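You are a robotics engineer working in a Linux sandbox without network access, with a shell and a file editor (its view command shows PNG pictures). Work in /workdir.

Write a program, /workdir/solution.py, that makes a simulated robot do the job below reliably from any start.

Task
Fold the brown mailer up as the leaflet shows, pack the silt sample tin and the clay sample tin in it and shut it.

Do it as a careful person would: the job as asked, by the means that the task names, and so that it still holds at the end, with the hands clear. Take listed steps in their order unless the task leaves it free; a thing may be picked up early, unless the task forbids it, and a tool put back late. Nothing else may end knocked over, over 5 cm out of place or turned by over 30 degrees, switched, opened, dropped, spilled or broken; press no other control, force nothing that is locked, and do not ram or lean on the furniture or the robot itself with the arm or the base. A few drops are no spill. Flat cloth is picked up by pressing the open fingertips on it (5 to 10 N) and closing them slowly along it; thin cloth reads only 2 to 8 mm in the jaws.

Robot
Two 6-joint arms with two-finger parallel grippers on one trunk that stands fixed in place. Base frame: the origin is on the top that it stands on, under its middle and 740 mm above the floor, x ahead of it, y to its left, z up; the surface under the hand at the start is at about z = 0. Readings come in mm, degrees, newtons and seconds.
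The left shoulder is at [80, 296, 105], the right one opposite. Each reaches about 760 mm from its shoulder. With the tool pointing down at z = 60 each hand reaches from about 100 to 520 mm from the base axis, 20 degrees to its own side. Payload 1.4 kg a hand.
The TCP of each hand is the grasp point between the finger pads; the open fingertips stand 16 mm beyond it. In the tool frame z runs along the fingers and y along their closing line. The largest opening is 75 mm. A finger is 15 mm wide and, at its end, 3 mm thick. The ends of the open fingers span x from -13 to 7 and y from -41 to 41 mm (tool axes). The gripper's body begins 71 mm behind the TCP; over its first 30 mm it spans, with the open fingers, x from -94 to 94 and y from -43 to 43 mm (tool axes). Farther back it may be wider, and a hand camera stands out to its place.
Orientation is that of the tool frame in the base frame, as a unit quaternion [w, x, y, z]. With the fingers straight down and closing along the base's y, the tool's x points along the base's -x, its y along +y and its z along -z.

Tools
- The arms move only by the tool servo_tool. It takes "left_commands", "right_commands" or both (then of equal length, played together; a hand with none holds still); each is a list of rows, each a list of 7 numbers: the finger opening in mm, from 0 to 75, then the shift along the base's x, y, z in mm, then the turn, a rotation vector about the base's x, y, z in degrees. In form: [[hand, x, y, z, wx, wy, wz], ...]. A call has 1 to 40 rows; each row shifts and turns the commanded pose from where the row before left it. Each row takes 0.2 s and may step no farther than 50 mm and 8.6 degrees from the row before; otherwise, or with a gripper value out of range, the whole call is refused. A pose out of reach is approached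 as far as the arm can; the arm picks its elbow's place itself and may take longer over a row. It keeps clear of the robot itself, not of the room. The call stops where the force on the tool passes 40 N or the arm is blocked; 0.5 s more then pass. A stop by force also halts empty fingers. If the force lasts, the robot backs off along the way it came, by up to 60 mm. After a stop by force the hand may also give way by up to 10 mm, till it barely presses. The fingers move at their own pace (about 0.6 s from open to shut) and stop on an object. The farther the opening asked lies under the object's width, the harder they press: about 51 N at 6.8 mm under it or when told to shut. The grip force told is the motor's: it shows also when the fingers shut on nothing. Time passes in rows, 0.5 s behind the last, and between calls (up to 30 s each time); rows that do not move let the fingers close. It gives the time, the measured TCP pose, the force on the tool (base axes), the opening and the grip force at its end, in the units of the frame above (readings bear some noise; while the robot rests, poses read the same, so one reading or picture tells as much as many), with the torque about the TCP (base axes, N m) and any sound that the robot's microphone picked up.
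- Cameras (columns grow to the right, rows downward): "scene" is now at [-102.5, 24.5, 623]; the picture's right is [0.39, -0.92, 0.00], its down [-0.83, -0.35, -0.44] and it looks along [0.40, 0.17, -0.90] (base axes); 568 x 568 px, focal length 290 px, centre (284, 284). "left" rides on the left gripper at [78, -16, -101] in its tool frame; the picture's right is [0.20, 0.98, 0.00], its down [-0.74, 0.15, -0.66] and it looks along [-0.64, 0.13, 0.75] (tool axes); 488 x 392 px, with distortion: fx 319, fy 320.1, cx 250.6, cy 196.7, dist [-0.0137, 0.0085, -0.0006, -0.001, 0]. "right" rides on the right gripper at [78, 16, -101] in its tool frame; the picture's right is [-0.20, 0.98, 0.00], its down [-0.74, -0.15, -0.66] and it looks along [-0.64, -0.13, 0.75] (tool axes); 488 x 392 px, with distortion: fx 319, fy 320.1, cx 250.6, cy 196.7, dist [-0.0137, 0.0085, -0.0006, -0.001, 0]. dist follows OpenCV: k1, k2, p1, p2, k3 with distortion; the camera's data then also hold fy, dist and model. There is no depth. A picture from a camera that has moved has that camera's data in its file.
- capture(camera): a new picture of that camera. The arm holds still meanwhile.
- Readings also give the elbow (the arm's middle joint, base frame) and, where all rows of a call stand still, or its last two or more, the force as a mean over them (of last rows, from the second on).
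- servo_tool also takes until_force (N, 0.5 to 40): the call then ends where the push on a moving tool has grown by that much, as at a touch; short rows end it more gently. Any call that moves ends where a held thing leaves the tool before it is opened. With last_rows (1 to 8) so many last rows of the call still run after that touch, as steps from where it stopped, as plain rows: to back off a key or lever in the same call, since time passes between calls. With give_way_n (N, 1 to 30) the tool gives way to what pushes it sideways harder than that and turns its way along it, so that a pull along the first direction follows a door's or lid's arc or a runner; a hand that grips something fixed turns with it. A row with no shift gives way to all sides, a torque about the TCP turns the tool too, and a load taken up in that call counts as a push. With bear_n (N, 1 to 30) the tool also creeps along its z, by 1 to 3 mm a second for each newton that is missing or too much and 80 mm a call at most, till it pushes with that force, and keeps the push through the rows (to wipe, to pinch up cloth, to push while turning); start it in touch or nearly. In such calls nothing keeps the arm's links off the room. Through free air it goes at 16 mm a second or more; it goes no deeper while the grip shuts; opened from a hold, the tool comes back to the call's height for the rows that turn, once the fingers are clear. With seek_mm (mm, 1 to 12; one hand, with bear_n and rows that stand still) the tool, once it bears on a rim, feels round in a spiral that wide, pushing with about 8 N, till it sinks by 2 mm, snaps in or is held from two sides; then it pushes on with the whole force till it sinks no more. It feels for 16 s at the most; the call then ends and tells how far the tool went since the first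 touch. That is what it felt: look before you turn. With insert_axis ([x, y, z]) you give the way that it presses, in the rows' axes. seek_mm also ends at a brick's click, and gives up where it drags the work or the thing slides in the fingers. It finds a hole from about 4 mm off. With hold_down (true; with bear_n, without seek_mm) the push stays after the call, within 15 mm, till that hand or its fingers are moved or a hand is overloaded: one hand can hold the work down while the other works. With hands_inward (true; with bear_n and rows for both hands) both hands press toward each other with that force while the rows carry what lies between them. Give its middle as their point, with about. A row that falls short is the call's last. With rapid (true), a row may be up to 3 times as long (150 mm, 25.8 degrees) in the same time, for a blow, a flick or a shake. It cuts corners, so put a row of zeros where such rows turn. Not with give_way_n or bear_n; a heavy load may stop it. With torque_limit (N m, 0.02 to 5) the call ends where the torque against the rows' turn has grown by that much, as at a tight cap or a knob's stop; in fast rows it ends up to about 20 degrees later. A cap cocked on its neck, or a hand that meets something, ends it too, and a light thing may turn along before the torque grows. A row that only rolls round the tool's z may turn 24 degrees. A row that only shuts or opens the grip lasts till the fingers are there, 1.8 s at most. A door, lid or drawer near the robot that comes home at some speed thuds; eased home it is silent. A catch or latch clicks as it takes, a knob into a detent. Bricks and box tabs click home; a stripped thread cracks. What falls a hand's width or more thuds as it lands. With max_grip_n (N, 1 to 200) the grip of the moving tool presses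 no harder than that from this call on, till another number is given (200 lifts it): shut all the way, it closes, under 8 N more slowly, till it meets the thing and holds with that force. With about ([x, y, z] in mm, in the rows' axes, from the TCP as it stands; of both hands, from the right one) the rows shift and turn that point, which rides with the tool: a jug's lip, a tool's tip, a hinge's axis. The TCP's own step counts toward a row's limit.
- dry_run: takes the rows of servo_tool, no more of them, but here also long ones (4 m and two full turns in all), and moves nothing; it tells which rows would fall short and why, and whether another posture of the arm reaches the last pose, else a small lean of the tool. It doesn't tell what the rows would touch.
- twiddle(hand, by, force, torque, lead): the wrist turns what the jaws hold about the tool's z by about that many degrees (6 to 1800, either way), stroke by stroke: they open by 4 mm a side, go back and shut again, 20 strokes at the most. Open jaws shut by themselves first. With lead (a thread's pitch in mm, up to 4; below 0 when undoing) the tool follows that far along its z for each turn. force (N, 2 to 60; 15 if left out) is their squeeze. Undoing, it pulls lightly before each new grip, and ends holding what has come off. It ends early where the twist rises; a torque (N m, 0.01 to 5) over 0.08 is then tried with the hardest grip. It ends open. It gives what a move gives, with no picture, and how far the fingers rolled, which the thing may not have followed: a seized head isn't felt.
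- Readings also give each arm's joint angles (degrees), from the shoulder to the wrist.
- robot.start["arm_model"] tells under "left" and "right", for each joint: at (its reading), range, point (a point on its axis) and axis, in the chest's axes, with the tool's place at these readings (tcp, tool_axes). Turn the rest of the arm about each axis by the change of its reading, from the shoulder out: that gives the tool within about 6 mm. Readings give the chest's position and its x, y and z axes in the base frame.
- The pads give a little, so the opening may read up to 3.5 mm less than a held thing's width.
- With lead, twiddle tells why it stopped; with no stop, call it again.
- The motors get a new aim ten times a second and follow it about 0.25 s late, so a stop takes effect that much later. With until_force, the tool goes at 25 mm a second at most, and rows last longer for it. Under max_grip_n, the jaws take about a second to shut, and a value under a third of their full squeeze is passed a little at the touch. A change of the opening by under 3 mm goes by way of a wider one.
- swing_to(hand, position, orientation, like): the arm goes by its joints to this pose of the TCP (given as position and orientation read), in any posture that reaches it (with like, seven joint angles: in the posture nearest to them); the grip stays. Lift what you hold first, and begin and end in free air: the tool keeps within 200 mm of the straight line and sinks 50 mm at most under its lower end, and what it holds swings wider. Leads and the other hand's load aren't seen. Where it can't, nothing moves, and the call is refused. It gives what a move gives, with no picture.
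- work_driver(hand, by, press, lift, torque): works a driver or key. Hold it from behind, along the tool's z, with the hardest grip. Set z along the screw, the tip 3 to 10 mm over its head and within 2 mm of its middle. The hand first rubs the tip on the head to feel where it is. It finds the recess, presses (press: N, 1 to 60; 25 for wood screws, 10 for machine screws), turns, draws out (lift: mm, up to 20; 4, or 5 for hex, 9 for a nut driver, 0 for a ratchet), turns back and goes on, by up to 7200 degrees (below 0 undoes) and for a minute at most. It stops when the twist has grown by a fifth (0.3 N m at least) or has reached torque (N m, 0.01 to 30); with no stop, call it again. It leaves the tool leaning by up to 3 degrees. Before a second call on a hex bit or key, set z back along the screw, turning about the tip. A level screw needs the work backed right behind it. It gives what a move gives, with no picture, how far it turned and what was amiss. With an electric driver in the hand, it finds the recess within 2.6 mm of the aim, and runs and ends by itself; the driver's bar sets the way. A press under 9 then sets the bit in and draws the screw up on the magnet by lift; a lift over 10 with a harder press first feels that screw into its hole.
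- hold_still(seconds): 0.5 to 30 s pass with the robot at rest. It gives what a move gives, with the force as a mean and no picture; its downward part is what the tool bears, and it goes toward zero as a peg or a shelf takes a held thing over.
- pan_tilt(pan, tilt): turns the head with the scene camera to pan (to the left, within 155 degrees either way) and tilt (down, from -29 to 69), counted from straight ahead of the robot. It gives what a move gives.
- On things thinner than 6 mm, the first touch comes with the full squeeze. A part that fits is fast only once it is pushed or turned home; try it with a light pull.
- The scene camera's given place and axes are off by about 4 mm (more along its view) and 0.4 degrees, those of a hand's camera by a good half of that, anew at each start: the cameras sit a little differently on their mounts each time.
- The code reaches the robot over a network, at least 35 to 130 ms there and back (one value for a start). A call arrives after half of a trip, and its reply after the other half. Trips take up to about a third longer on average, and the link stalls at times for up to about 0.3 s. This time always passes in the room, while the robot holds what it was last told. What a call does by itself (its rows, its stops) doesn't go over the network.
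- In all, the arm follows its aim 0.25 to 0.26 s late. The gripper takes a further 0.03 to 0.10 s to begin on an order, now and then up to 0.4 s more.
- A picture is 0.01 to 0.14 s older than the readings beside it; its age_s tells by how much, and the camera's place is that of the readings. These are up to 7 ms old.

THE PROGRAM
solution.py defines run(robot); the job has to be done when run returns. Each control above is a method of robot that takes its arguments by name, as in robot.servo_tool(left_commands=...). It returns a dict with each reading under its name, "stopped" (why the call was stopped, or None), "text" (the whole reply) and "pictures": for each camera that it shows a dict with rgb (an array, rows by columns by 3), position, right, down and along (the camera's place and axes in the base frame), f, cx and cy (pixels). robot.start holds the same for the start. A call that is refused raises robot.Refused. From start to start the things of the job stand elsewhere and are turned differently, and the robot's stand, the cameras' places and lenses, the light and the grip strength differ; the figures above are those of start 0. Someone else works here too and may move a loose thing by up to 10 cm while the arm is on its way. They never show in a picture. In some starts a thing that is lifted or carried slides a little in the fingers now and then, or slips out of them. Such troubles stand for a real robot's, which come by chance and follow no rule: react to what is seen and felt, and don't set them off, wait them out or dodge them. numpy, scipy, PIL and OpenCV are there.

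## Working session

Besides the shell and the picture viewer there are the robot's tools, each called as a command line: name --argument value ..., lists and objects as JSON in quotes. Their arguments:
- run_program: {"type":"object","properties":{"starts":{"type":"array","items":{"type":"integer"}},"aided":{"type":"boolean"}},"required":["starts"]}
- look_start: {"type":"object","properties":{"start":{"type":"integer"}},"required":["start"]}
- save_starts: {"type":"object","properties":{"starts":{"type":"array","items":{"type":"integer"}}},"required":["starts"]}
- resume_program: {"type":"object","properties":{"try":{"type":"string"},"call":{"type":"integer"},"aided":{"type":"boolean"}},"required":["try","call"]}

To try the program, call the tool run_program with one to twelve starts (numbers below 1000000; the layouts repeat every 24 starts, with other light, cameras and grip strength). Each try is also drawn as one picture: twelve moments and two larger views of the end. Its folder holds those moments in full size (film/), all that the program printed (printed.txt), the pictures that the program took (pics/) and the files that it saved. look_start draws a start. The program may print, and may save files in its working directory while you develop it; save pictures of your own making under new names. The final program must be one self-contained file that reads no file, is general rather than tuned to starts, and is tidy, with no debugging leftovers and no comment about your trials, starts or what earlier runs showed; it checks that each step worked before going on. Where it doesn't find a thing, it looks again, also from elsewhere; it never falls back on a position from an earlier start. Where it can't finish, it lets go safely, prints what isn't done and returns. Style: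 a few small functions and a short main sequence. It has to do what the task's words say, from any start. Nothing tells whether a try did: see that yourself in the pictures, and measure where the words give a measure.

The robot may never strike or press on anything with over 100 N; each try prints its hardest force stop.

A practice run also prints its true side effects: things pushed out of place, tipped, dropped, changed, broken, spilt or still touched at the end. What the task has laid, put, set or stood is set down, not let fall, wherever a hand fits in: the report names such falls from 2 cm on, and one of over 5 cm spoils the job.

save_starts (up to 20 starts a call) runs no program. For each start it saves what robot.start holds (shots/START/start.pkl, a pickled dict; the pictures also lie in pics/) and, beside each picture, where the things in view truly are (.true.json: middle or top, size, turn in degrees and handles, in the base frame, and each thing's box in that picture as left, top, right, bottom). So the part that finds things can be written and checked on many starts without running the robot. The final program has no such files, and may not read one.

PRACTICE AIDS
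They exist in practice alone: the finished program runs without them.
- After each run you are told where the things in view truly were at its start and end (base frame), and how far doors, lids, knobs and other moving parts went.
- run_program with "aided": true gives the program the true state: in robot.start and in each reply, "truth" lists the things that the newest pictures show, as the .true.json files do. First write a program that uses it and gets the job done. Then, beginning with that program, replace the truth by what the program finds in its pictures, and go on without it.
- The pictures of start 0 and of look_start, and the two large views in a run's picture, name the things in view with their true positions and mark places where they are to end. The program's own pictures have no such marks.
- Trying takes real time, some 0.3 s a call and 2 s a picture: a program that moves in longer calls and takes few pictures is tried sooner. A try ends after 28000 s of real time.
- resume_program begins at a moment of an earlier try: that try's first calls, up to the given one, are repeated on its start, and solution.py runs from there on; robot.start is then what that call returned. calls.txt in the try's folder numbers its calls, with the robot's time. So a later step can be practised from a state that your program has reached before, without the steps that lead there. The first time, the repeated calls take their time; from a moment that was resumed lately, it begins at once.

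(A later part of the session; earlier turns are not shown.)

```bash
cd /workdir; cat dev/exp.py dev/lib.py
```

```text
from cal import *
TIP=np.array([1.,0,14.2])
KP=np.array([250,330,330,17,17,9.])
class Ex:
    """fingertip poses in the mailer's frame"""
    def __init__(s,b,th='th18'):
        s.b=b; s.th=pickle.load(open(f'/workdir/dev/{th}.pkl','rb')); s.sync()
    def sync(s,expect=None):
        if expect and 'Mock' in type(s.b.robot).__name__: s.b.truth['brown mailer']=dict(centre=expect[:2],yaw=expect[2])
        T=s.b.truth; m=T['brown mailer']; s.o=np.array([*m['centre'][:2],0.]); s.R=rot(Z,m['yaw'])
    def cmd(s,h,p,R,g=0,F=None):
        R=s.R@R; a,A=read_for(h,s.o+s.R@np.array(p,float)-R@TIP,R,s.th[h]); a=a+s.b.mem.get('bias'+h,0)
        q,m=ik(h,a,A)
        if m<0: raise RuntimeError(f'unreachable {h} {p} {q}')
        if F is not None:
            P,Ax,_,_=frames(h,q); t=a+A@TIP; a,A=fk(h,q+np.degrees((np.cross(t-P,s.R@np.array(F,float))*Ax).sum(1)/1000/KP))
        return a,A,g
    def tip(s,h):
        p,R=true_tool(h,*s.b.pose(h),s.th[h]); return s.R.T@(p+R@TIP-s.o)
    def to(s,h,p,R,g=0,settle=True):
        s.b.mem['bias'+h]=0; s.b.jgo(h,*s.cmd(h,p,R,g))
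        if settle:
            e=s.R@(np.array(p)-s.tip(h))
            if 0.8<np.linalg.norm(e)<8: s.b.mem['bias'+h]=e; s.b.go(h,[s.cmd(h,p,R,g)])
    def path(s,h,way,step=10,**kw): return s.b.go(h,[s.cmd(h,*w) for w in way],step,**kw)
    def both(s,ways,step=10,**kw): return s.b.play({h:s.b.line(h,[s.cmd(h,*w) for w in way],step) for h,way in ways.items()},**kw)
    def show(s,h,tag=''):
        print(s.b.n,tag,h[0],s.tip(h),'F',s.spring(h),end=''); s.b.angles(only=s.only)
    only=None
    def spring(s,h):
        p,R=s.b.pose(h); q=ik(h,p,R)[0]; P,A,_,_=frames(h,q); J=np.cross(A,p+R@TIP-P)/1000; d=np.radians(ik(h,*s.b.cmd[h])[0]-q)
        return s.R.T@np.linalg.lstsq(J/KP[:,None],d)[0]
def ori(cam_az,lean=0,side=0):
    """camera side towards azimuth; lean: tip turned towards the camera side; side: roll about the tool's x"""
    return rot(Z,cam_az+180)@DOWN@rot(Y,lean)@rot(X,side)
def touch(x,h,p,R,g=0,F=4,z0=9):
    """lower in 1.5 mm steps until the force has grown by F"""
    p=np.array(p,float); p[2]=z0; x.to(h,p+[0,0,6],R,g); x.path(h,[(p,R,g)]); f0=x.b.force(h)[2]
    for k in range(14):
        p[2]-=1.5; x.path(h,[(p,R,g)]); f=x.b.force(h)[2]-f0
        if f>F-1.5: break
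    x.show(h,'touch'); return p

def aim(az,lean,roll):
    """wrist towards azimuth az, leaning from the vertical; roll 0: camera under, 90: camera at azimuth az+90"""
    return rot(Z,az)@rot(Y,lean)@rot(Z,roll+180)@DOWN
def floor(x,h,p,R,g=0,z0=6):
    """finds the height at which the tip touches"""
    p=np.array([p[0],p[1],z0],float); x.to(h,p+[0,0,8],R,g); x.path(h,[(p,R,g)]); ax=R[:,2]/-R[2,2]
    for k in range(10):
        p=p+ax*1.5; x.path(h,[(p,R,g)]); f=x.spring(h)@R[:,2]
        if f>4: break
    z=x.tip(h)[2]+.06*f; x.show(h,f'floor {z:.1f}'); x.path(h,[(p-ax*4,R,g)]); return z
def settle(x,h,p,R,g=0,n=3,tol=.5,F=None):
    for k in range(n):
        x.path(h,[(p,R,g,F)],3); e=np.array(p)-x.tip(h)
        if abs(e[2])<tol and np.linalg.norm(e)<2.5*tol: break
        x.b.mem['bias'+h]=x.b.mem['bias'+h]+x.R@e*.8
def pin(x,h,p,R,N=14,z=3,via=35):
    p=np.array([p[0],p[1],z],float); ax=R[:,2]
    x.to(h,p+[0,0,via],R); x.path(h,[(p+[0,0,5],R)]); d=0
    for k in range(4):
        x.path(h,[(p+ax*d,R,0,ax*N*.5)],4); f=x.spring(h)@ax
        if f>N-2 or 'Mock' in str(x.b.robot): break
        d+=min(4,(N-f)/2.2)
    x.show(h,'pin')
def chain(o,t,ov):
    """point on the outer face of the inner wall"""
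    d=lambda a:np.array([np.cos(np.radians(a)),0,np.sin(np.radians(a))])
    return np.array([88.3,0,1.5])+55*d(o)+7*d(o+t/2)+(52-ov)*d(o+t)+1.5*d(o+t-90)
def mock(x): return 'Mock' in type(x.b.robot).__name__
def land(x,pts,z=0,deep=4.5,g=0):
    """pts {h:(uv,R)}: lowers the tips from 6 mm over the surface; returns the height at which each touches"""
    x.both({h:[([*p,z+6],R,g)] for h,(p,R) in pts.items()},15)
    for h,(p,R) in pts.items(): x.b.mem['bias'+h]=x.b.mem['bias'+h]+x.R@(np.array([*p,z+6])-x.tip(h))*[.7,.7,0]
    for d in (deep,deep+3):
        x.both({h:[(np.array([*p,z])+R[:,2]*d,R,g)] for h,(p,R) in pts.items()},3)
        if all(x.spring(h)@R[:,2]>4.5 for h,(p,R) in pts.items()): break
    out={h:z if mock(x) else x.tip(h)[2]+.06*(x.spring(h)@R[:,2])*-R[2,2] for h,(p,R) in pts.items()}
    for h in pts: x.show(h,f'land {out[h]:.1f}')
    return out
def hover(x,pts,z=50):
    for h in pts: x.b.mem['bias'+h]=0
    x.b.play({h:x.b.jline(h,*x.cmd(h,[*p,z],R,0)) for h,(p,R) in pts.items()})
def drag(x,goal,pts,N=5):
    hover(x,pts); zs=land(x,pts,3); F=[0,0,-N]
    Rg=x.R.T@rot(Z,goal[2]); og=x.R.T@(np.array([*goal[:2],0])-x.o); S={h:x.tip(h) for h in pts}
    G={h:og+Rg@[*S[h][:2],zs[h]] for h in pts}; C=dict(G); a=rv(Rg)[2]
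    x.both({h:[(og*t+rot(Z,a*t)@[*S[h][:2],zs[h]],pts[h][1],0,F) for t in np.linspace(0,1,6)] for h in pts},step=6)
    for k in range(2):
        for h in pts: x.show(h); e=G[h]-x.tip(h); e[2]=0; C[h]=C[h]+e*.9*(not mock(x))
        x.both({h:[(C[h],pts[h][1],0,F)] for h in pts},step=4)
    x.both({h:[(G[h],pts[h][1]),(G[h]+[0,0,4],pts[h][1]),(G[h]+[0,0,50],pts[h][1])] for h in pts}); x.b.snap('scene'); x.sync(goal); x.b.angles()
def pin2(x,h,p,R,N=14,z=3):
    zz=land(x,{h:(p,R)},z)[h]; x.path(h,[([*p,zz],R,0,R[:,2]*N)]); x.show(h,'pin')
def choose(x,paths,leans=(0,12),fixed=None):
    """paths {h:[points in mailer frame]} -> {h:R} with the widest margins"""
    import coll
    C={}
    for h,P in paths.items():
        C[h]=[]
        for lean in leans:
            for az in (range(0,360,45) if lean else [0]):
                for roll in range(0,360,30):
                    R=aim(az,lean,roll); Q=[ik(h,*read_for(h,x.o+x.R@np.array(p,float)-x.R@R@TIP,x.R@R,x.th[h])) for p in P]; m=min(a[1] for a in Q)
                    if m<4: continue
                    g=min(coll.gaps({h:q})[h] for q,_ in Q)
                    if g>6: C[h].append((min(g,m*3,25)-lean*.5,(az,lean,roll),np.array([coll.spheres(h,q,coll.SF) for q,_ in Q])))
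    r=coll.SF[:,3]; best=(-99,)
    if len(C)==1:
        (h,c),=C.items(); a=max(c,key=lambda a:a[0]); print(a[:2]); return {h:aim(*a[1])}
    for a in sorted(C['left'],key=lambda a:-a[0]):
        for b in sorted(C['right'],key=lambda a:-a[0]):
            if min(a[0],b[0])<=best[0]: break
            s=min(a[0],b[0],(np.linalg.norm(a[2][:,:,None]-b[2][:,None],axis=3)-r[:,None]-r).min())
            if s>best[0]: best=(s,a[1],b[1])
    print('choose',best); return {'left':aim(*best[1]),'right':aim(*best[2])}
def drag2(x,goal,pts,N=5):
    Rg=x.R.T@rot(Z,goal[2]); og=x.R.T@(np.array([*goal[:2],0])-x.o)
    O=choose(x,{h:[[*p,3],og+Rg@[*p,3]] for h,p in pts.items()}); drag(x,goal,{h:(p,O[h]) for h,p in pts.items()},N)
def ray(az,lean,roll):
    """like aim, but the lean is that of the line from the wrist to the tip"""
    return aim(az,lean,roll)@rot(Y,-14)
def choose2(x,cands):
    """cands {h:[(cost,tag,[(p,R)..])]} -> best pair"""
    import coll
    C={}
    for h,L in cands.items():
        C[h]=[]
        for cost,tag,way in L:
            Q=[ik(h,*read_for(h,x.o+x.R@np.array(p,float)-x.R@R@TIP,x.R@R,x.th[h])) for p,R in way]; m=min(a[1] for a in Q)
            if m<4: continue
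            g=min(coll.gaps({h:q})[h] for q,_ in Q)
            if g>6: C[h].append((min(g,m*3,25)-cost,tag,np.array([coll.spheres(h,q,coll.SF) for q,_ in Q]),way))
    r=coll.SF[:,3]; best=(-99,)
    if len(C)==1:
        (h,c),=C.items(); a=max(c,key=lambda a:a[0]); print(a[:2]); return {h:a[3]}
    for a in sorted(C['left'],key=lambda a:-a[0]):
        for b in sorted(C['right'],key=lambda a:-a[0]):
            if min(a[0],b[0])<=best[0]: break
            s=min(a[0],b[0],(np.linalg.norm(a[2][:,:,None]-b[2][:,None],axis=3)-r[:,None]-r).min())
            if s>best[0]: best=(s,a,b)
    print('choose',best[0],best[1][1],best[2][1]); return {'left':best[1][3],'right':best[2][3]}
def drag3(x,goal,pts,deep=7,lean=22):
    Rg=x.R.T@rot(Z,goal[2]); og=x.R.T@(np.array([*goal[:2],0])-x.o); G={h:og+Rg@[*p,3] for h,p in pts.items()}; a=rv(Rg)[2]
    m={h:unit(G[h]-[*p,3]) for h,p in pts.items()}; az={h:np.degrees(np.arctan2(v[1],v[0])) for h,v in m.items()}
    W=choose2(x,{h:[(abs(da)*.2,(da,roll),[(w,ray(az[h]+da,lean,roll)) for w in ([*p,0],G[h],[*p,30],G[h]+[0,0,30])]) for da in (0,-30,30) for roll in range(0,360,30)] for h,p in pts.items()})
    O={h:W[h][0][1] for h in pts}; hover(x,{h:(p,O[h]) for h,p in pts.items()},30)
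    x.both({h:[([*p,10],O[h]),([*p,3-deep],O[h])] for h,p in pts.items()},8)
    for h in pts: x.show(h)
    x.both({h:[(og*t+rot(Z,a*t)@[*p,3-deep]+m[h]*min(1,t*5)*8,O[h]) for t in np.linspace(0,1,6)] for h,p in pts.items()},step=6)
    for h in pts: x.show(h); print(G[h])
    x.both({h:[(G[h]+[0,0,4],O[h]),(G[h]+[0,0,30],O[h])] for h in pts}); x.b.snap('scene'); x.sync(goal); x.b.angles()
def drag4(x,goal,pts,N=8,lean=10,step=5,ahead=20):
    Rg=x.R.T@rot(Z,goal[2]); og=x.R.T@(np.array([*goal[:2],0])-x.o); G={h:og+Rg@[*p,3] for h,p in pts.items()}; a=rv(Rg)[2]
    m={h:unit(G[h]-[*p,3]) for h,p in pts.items()}; az={h:np.degrees(np.arctan2(v[1],v[0])) for h,v in m.items()}
    W=choose2(x,{h:[(abs(da)*.2,(da,roll),[(w,ray(az[h]+da,lean,roll)) for w in ([*p,0],G[h],[*p,45],G[h]+[0,0,45])]) for da in (0,-30,30) for roll in range(0,360,30)] for h,p in pts.items()})
    O={h:W[h][0][1] for h in pts}
    x.b.play({h:x.b.jline(h,*x.cmd(h,[*p,45],O[h],0)) for h,p in pts.items()})
    x.both({h:[([*p,7],O[h])] for h,p in pts.items()},12); t0=x.b.r['clock']
    x.b.play({h:[(*x.b.cmd[h],0)]*8 for h in pts},bear_n=N); print(x.b.r['clock']-t0)
    for h in pts: x.show(h); print(x.b.force(h))
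    S={h:x.tip(h) for h in pts}
    x.both({h:[(og*t+rot(Z,a*t)@[*p,7]+m[h]*min(1,t*5)*ahead,O[h]) for t in np.linspace(0,1,6)] for h,p in pts.items()},step=step,bear_n=N); print(x.b.r['clock']-t0)
    E={h:x.o+x.R@x.tip(h) for h in pts}
    for h in pts: x.show(h); print(G[h],x.b.force(h))
    x.b.snap('scene'); x.sync(goal)
    for h in pts: print('slip',h,x.R.T@(E[h]-x.o)-S[h])
    x.b.play({h:[(*x.b.cmd[h],0)] for h in pts})
    x.b.play({h:x.b.line(h,[(x.b.cmd[h][0]+[0,0,45],)]) for h in pts}); x.b.snap('scene'); x.sync(goal); x.b.angles()
    for h in pts: print('cmd off',x.b.pose(h)[0]-x.b.cmd[h][0])
import pickle, os, sys, time
from kin import *
np.set_printoptions(precision=1,suppress=True,linewidth=200)
H=('left','right')
def rv(R): return Rot.from_matrix(R).as_rotvec(degrees=True)
def Rv(v): return Rot.from_rotvec(v,degrees=True).as_matrix()
CAMR={}
for h,s in SIDE.items():
    al=unit([-0.643,0.133*s,0.754]); ri=unit([0.202*s,0.979,0]); ri=unit(ri-al*(ri@al))
    CAMR[h]=np.column_stack([ri,np.cross(al,ri),al])
def look(h,eye,target,up=Z):
    """tool pose for camera at eye, looking at target; picture's down ~ up"""
    al=unit(np.array(target,float)-eye); dn=unit(np.array(up,float)-al*(al@up)); C=np.column_stack([np.cross(dn,al),dn,al])
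    R=C@CAMR[h].T
    return np.array(eye,float)-R@CAMP[h],R
class Bot:
    def __init__(s,robot,resume=None):
        s.robot=robot; s.r=robot.start; s.log=[]; s.n=0; s.truth={}
        s.cmd={h:s.pose(h) for h in H}; s.grip={h:75. for h in H}; s.mem={}
        if resume:
            st=pickle.load(open(f'/workdir/runs/{resume[0]}/log.pkl','rb'))
            e=[e for e in st if e['n']==resume[1]][-1]
            s.cmd=e['cmd']; s.grip=e['grip']; s.n=e['n']; s.mem=e['mem']; s.truth=e['known']
        s.keep('start',robot.start)
    def keep(s,name,r):
        if 'clock' in r: s.r=r
        for t in r.get('truth',{}).get('things',[]) if isinstance(r.get('truth'),dict) else r.get('truth',[]): s.truth[t['name'].replace('brown mailer ','')]=t
        e={k:v for k,v in r.items() if k not in('pictures',)}
        e['cams']={c:{a:b for a,b in p.items() if a!='rgb'} for c,p in r.get('pictures',{}).items()}
        e.update(n=s.n,name=name,cmd=dict(s.cmd),grip=dict(s.grip),mem=dict(s.mem),known=dict(s.truth),state={k:v for k,v in s.r.items() if k[:4] in('left','righ')}); s.log.append(e)
    def save(s): pickle.dump(s.log,open('log.pkl','wb'))
    def call(s,name,**kw):
        r=getattr(s.robot,name)(**kw); s.n+=1; s.keep(name,r); return r
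    def pose(s,h): return np.array(s.r[h+'_position'],float),q2R(s.r[h+'_orientation'])
    def q(s,h): return six(s.r[h+'_joint angles'])
    def force(s,h): return np.array(s.r[h+'_wrist_force'])
    def snap(s,c): return s.call('capture',camera=c)['pictures'][c]
    def play(s,paths,**kw):
        """paths: {hand:[(p,R,grip)]}, one row each"""
        n=max(len(v) for v in paths.values())
        for i in range(0,n,40):
            rows={}
            for h,v in paths.items():
                rows[h+'_commands']=out=[]
                for k in range(i,min(n,i+40)):
                    p,R,g=v[min(k,len(v)-1)]; p0,R0=s.cmd[h]
                    out.append([float(g),*map(float,p-p0),*map(float,rv(R@R0.T))]); s.cmd[h]=(np.array(p,float),R); s.grip[h]=g
            r=s.call('servo_tool',**rows,**kw)
            odd=[l for l in r['text'].split('\n') if not l.startswith(('left_','right_','clock','chest','head','left joints allow','right joints allow','stops so far'))]
            if odd or r['stopped']: print('   !',s.n,r['stopped'],odd)
            if r['stopped'] or any('short' in l for l in odd):
                for h in paths: s.cmd[h]=s.pose(h)
                s.log[-1]['cmd']=dict(s.cmd)
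                if not kw.get('until_force'): raise RuntimeError('blocked')
                return False
        return True
    def line(s,h,way,step=25,turn=7):
        out=[]; p0,R0=s.cmd[h]; g0=s.grip[h]
        for w in way:
            p=np.array(w[0],float); R=w[1] if len(w)>1 and w[1] is not None else R0; g=w[2] if len(w)>2 else g0
            v=rv(R@R0.T); n=max(1,int(np.ceil(max(np.linalg.norm(p-p0)/step,np.linalg.norm(v)/turn))))
            out+=[(p0+(p-p0)*k/n,Rv(v*k/n)@R0,g) for k in range(1,n+1)]; p0,R0,g0=p,R,g
        return out
    def go(s,h,way,step=25,turn=7,**kw): return s.play({h:s.line(h,way,step,turn)},**kw)
    def jline(s,h,p,R,g=None,step=35,turn=7.5):
        q0=ik(h,*s.cmd[h])[0]; q1,m=ik(h,p,R); g=s.grip[h] if g is None else g
        if m<0: print('   unreachable',h,p,q1,m)
        n=1
        while True:
            P=[fk(h,q0+(q1-q0)*k/n) for k in range(n+1)]
            if all(np.linalg.norm(a[0]-b[0])<step and np.linalg.norm(rv(a[1]@b[1].T))<turn for a,b in zip(P,P[1:])): break
            n+=1
        return [(a[0],a[1],g) for a in P[1:]]
    def jgo(s,h,p,R,g=None): return s.play({h:s.jline(h,np.array(p,float),R,g)})
    def show(s,h,tag=''):
        p,R=s.pose(h); print(f'{s.n} {tag} {h[0]} p',p,'err',p-s.cmd[h][0],rv(R@s.cmd[h][1].T),'F',s.force(h),'gap',s.r[h+'_finger_gap'])
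    def angles(s,r=None,only=None):
        t=(r or s.log[-1]).get('truth',[]); t=t.get('things',[]) if isinstance(t,dict) else t
        ab=lambda n:''.join(w[0] for w in n.split()[2:])
        print(' ',' '.join(f"{ab(x['name'])}={x['now']:.0f}" for x in sorted(t,key=lambda x:x['name']) if 'now' in x and (ab(x['name']) in only if only else abs(x['now'])>.5)),*[f"@{x['centre'][0]:.0f},{x['centre'][1]:.0f},{x['centre'][2]:.0f} {x['yaw']:.0f} t{x['tilt']}" for x in t if x['name']=='brown mailer'])
def runner(f,resume=None):
    def run(robot):
        b=Bot(robot,resume)
        try: f(b)
        except RuntimeError as e: print('MOCK FAIL',e,[l.lineno for l in __import__('traceback').extract_tb(e.__traceback__)])
        finally:
            b.save()
    return run
DOWN=np.diag([-1.,1,-1])
```

resume_program --try "055_start18" --call 153 --aided true

```text
start 18: the program ran to its end; ended at 470 s after 45 calls; force stops 0; side effects: mailer left inner is still touched; picture: runs/056_start18/film.png
truly, at the start (base frame, mm): brown mailer middle [149.0, 2.0, 2.0], turned -61.0 degrees; silt sample tin middle [273.0, 283.0, 12.0], turned -64.0 degrees; brown mailer inside top [152.0, 4.0, 3.0], turned -61.0 degrees; clay sample tin middle [274.0, -199.0, 12.0], turned -17.0 degrees; brown mailer tuck flap middle [357.0, 117.0, 2.0], turned to -0.0 degrees (shut 90.0, open 0.0); brown mailer left lid wing middle [244.0, 165.0, 2.0], turned to 0.0 degrees (shut 90.0, open 0.0); brown mailer right inner wall middle [234.0, -153.0, 2.0], turned to 0.0 degrees (shut 90.0, open 0.0); brown mailer lid middle [290.0, 80.0, 2.0], turned to -0.0 degrees (shut 90.0, open 0.0); brown mailer right wall top middle [220.0, -126.0, 2.0], turned to 0.0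 degrees (shut 90.0, open 0.0); mailer leaflet middle [522.0, 22.0, 133.0], turned -93.0 degrees; brown mailer right back ear middle [271.0, -54.0, 2.0], turned to 0.0 degrees (shut 90.0, open 0.0); brown mailer right outer wall middle [205.0, -99.0, 2.0], turned to -0.0 degrees (shut 90.0, open 0.0); brown mailer left back ear middle [167.0, 136.0, 2.0], turned to 0.0 degrees (shut 90.0, open 0.0); brown mailer right lid wing middle [338.0, -5.0, 2.0], turned to 0.0 degrees (shut 90.0, open 0.0); brown mailer back wall middle [220.0, 42.0, 2.0], turned to -0.0 degrees (shut 90.0, open 0.0); brown mailer right front ear middle [131.0, -131.0, 2.0], turned to -0.0 degrees (shut 90.0, open 0.0)
truly, at the end (base frame, mm): brown mailer middle [173.0, 12.0, 2.0], turned -86.0 degrees; silt sample tin middle [273.0, 283.0, 12.0], turned -64.0 degrees; brown mailer inside top [177.0, 12.0, 3.0], turned -86.0 degrees; brown mailer left inner wall middle [161.0, 188.0, 1.0], turned to 1.3 degrees (shut 90.0, open 0.0); brown mailer left wall top middle [163.0, 158.0, 1.0], turned to -1.0 degrees (shut 90.0, open 0.0); brown mailer left outer wall middle [165.0, 127.0, 2.0], turned to -0.1 degrees (shut 90.0, open 0.0); brown mailer right front ear middle [122.0, -100.0, 28.0], turned to -14.5 degrees (shut 90.0, open 0.0); brown mailer left back ear middle [233.0, 121.0, 28.0], turned to -34.1 degrees (shut 90.0, open 0.0); brown mailer left front ear middle [102.0, 113.0, 28.0], turned to -25.2 degrees (shut 90.0, open 0.0); brown mailer right lid wing middle [226.0, -80.0, 110.0], turned to 21.4 degrees (shut 90.0, open 0.0); brown mailer right outer wall middle [182.0, -104.0, 2.0], turned to 0.4 degrees (shut 90.0, open 0.0); brown mailer right back ear middle [216.0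, -85.0, 28.0], turned to 52.1 degrees (shut 90.0, open 0.0); brown mailer right wall top middle [184.0, -135.0, 2.0], turned to 0.9 degrees (shut 90.0, open 0.0); brown mailer left lid wing middle [212.0, 110.0, 110.0], turned to 21.1 degrees (shut 90.0, open 0.0); brown mailer right inner wall middle [186.0, -165.0, 3.0], turned to 0.6 degrees (shut 90.0, open 0.0); brown mailer front wall middle [120.0, 8.0, 29.0], turned to 90.6 degrees (shut 90.0, open 0.0)
truly, parts that move: brown mailer tuck flap turns from 90 (shut) to 0 (open) degrees: -0 at the start, -0 to 13.8 on the way, 11.3 at the end; brown mailer left lid wing turns from 90 (shut) to 0 (open) degrees: 0 at the start, 0 to 21.7 on the way, 21.1 at the end; brown mailer right inner wall turns from 90 (shut) to 0 (open) degrees: 0 at the start, 0 to 0.7 on the way, 0.6 at the end; brown mailer lid turns from 90 (shut) to 0 (open) degrees: -0 at the start, -8 to 4.9 on the way, 0.1 at the end; brown mailer right wall top turns from 90 (shut) to 0 (open) degrees: 0 at the start, -0.1 to 0.9 on the way, 0.9 at the end; brown mailer right back ear turns from 90 (shut) to 0 (open) degrees: 0 at the start, -62 to 52.1 on the way, 52.1 at the end; brown mailer right outer wall turns from 90 (shut) to 0 (open) degrees: -0 at the start, -2 to 0.8 on the way, 0.4 at the end; brown mailer left back ear turns from 90 (shut) to 0 (open) degrees: 0 at the start, -62 to 0.1 on the way, -34.1 at the end
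159 gap 2.2 r [ 27.3 -58.   26.4] F [-0.7  1.5  5.8]  bw=43 fw=91 l=0 rfe=-25 @189,30,2 -90 t0
162  r [ 27.3 -53.2  26. ] F [-1.1  1.2  1.4]  bw=43 fw=92 l=0 rbe=0 rfe=-25 @160,11,2 -90 t0
168 land 2.7 l [-154.6    8.8    1.8] F [  6.3  -2.6 -14.7]  bw=43 fw=91 l=0 rbe=0 @159,10,2 -90 t0
171 pin l [-156.4    9.2   -0.9] F [  0.3   2.5 -23.3]  bw=43 fw=91 l=0 rbe=0 @159,10,2 -90 t0
174  r [58.6 14.5 42.7] F [  1.   -1.5 -10.5]  bw=139 l=4 rbe=-4 rfe=-25 @159,10,2 -91 t0
175 bw:141 r [59.4  9.1 36.1] F [  0.2  -5.3 -15.6]  bw=145 l=5 rbe=-18 rfe=-25 @159,10,2 -91 t0
176 bw:152 r [61.9  3.9 28.9] F [ -2.2  -9.2 -26.5]  bw=151 fw=86 l=0 rbe=-33 rfe=-25 @159,10,2 -91 t0
177  r [60.1  3.3 25.8] F [  3.1  -5.6 -15.6]  bw=157 l=-8 rbe=-62 rfe=-25 @159,10,2 -91 t0
178  r [145.9  85.9 130.3] F [ 2.1 -0.1  1.4]  bw=96 l=0 rbe=-34 @159,10,2 -91 t0
181  r [122.9  46.4  23.3] F [-3.6 -3.3 -5.2]  bw=96 rfe=-25 @159,10,2 -91 t0
182 rbe:50 r [113.2  29.3  26. ] F [-24.3  -6.1 -23.1]  bw=95 rfe=-25 @159,10,2 -91 t0
183 rbe:90 r [89.5 17.6 28.6] F [-24.3  -1.5 -22.8]  bw=92 rfe=-25 @159,10,2 -91 t0
184  r [89.4 17.5 28.6] F [-23.4  -1.5 -21.9]  bw=92 rfe=-25 @159,10,2 -91 t0
185  r [148.7  33.9  51.3] F [-11.7  -0.9 -12.2]  bw=92 rfe=-25 @159,10,2 -91 t0
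187  r [96.7 17.4 25.7] F [-6.8  8.2 -9.2]  bw=93 rfe=-25 @159,9,2 -91 t0
188 rbe:110 r [97.6 19.4 23.9] F [-14.8  15.3 -19.2]  bw=93 rfe=-25 @160,10,1 -90 t0
189 rbe:145 r [94.  38.7 26.5] F [-18.9  17.1 -24.6]  bw=93 rfe=-25 @174,12,1 -86 t0
190  r [94.1 39.6 26.5] F [-18.2  14.2 -21.1]  bw=93 rfe=-25 @174,12,1 -86 t0
191  r [132.4   7.8  53.1] F [ -5.    9.7 -10.5]  fw=81 rfe=-25 @173,12,2 -86 t0
193  r [ 95.8 -27.6  24.7] F [-0.3  4.3  1.7]  fw=109 rfe=-12 @173,12,2 -86 t0
194 rfe:110 r [ 78.7 -25.9  24.7] F [-1.4  2.9  1.8]  fw=113 rfe=-12 @173,12,2 -86 t0
195 rfe:143 r [ 60.  -38.3  24.7] F [-0.6  2.1  1.9]  bw=91 fw=107 rfe=-16 @173,12,2 -86 t0
196  r [ 59.6 -38.2  24.9] F [-0.6  2.1  1.7]  bw=91 fw=107 rfe=-16 @173,12,2 -86 t0
197  r [103.5 -28.4  74.4] F [0.9 2.7 3.5]  fw=91 rfe=-14 @173,12,2 -86 t0
  fw=91 lbe=-34 lfe=-25 liw=1 llw=21 lwt=-1 rfe=-14 riw=1 rlw=21 rwt=1 @173,12,2 -86 t0
```

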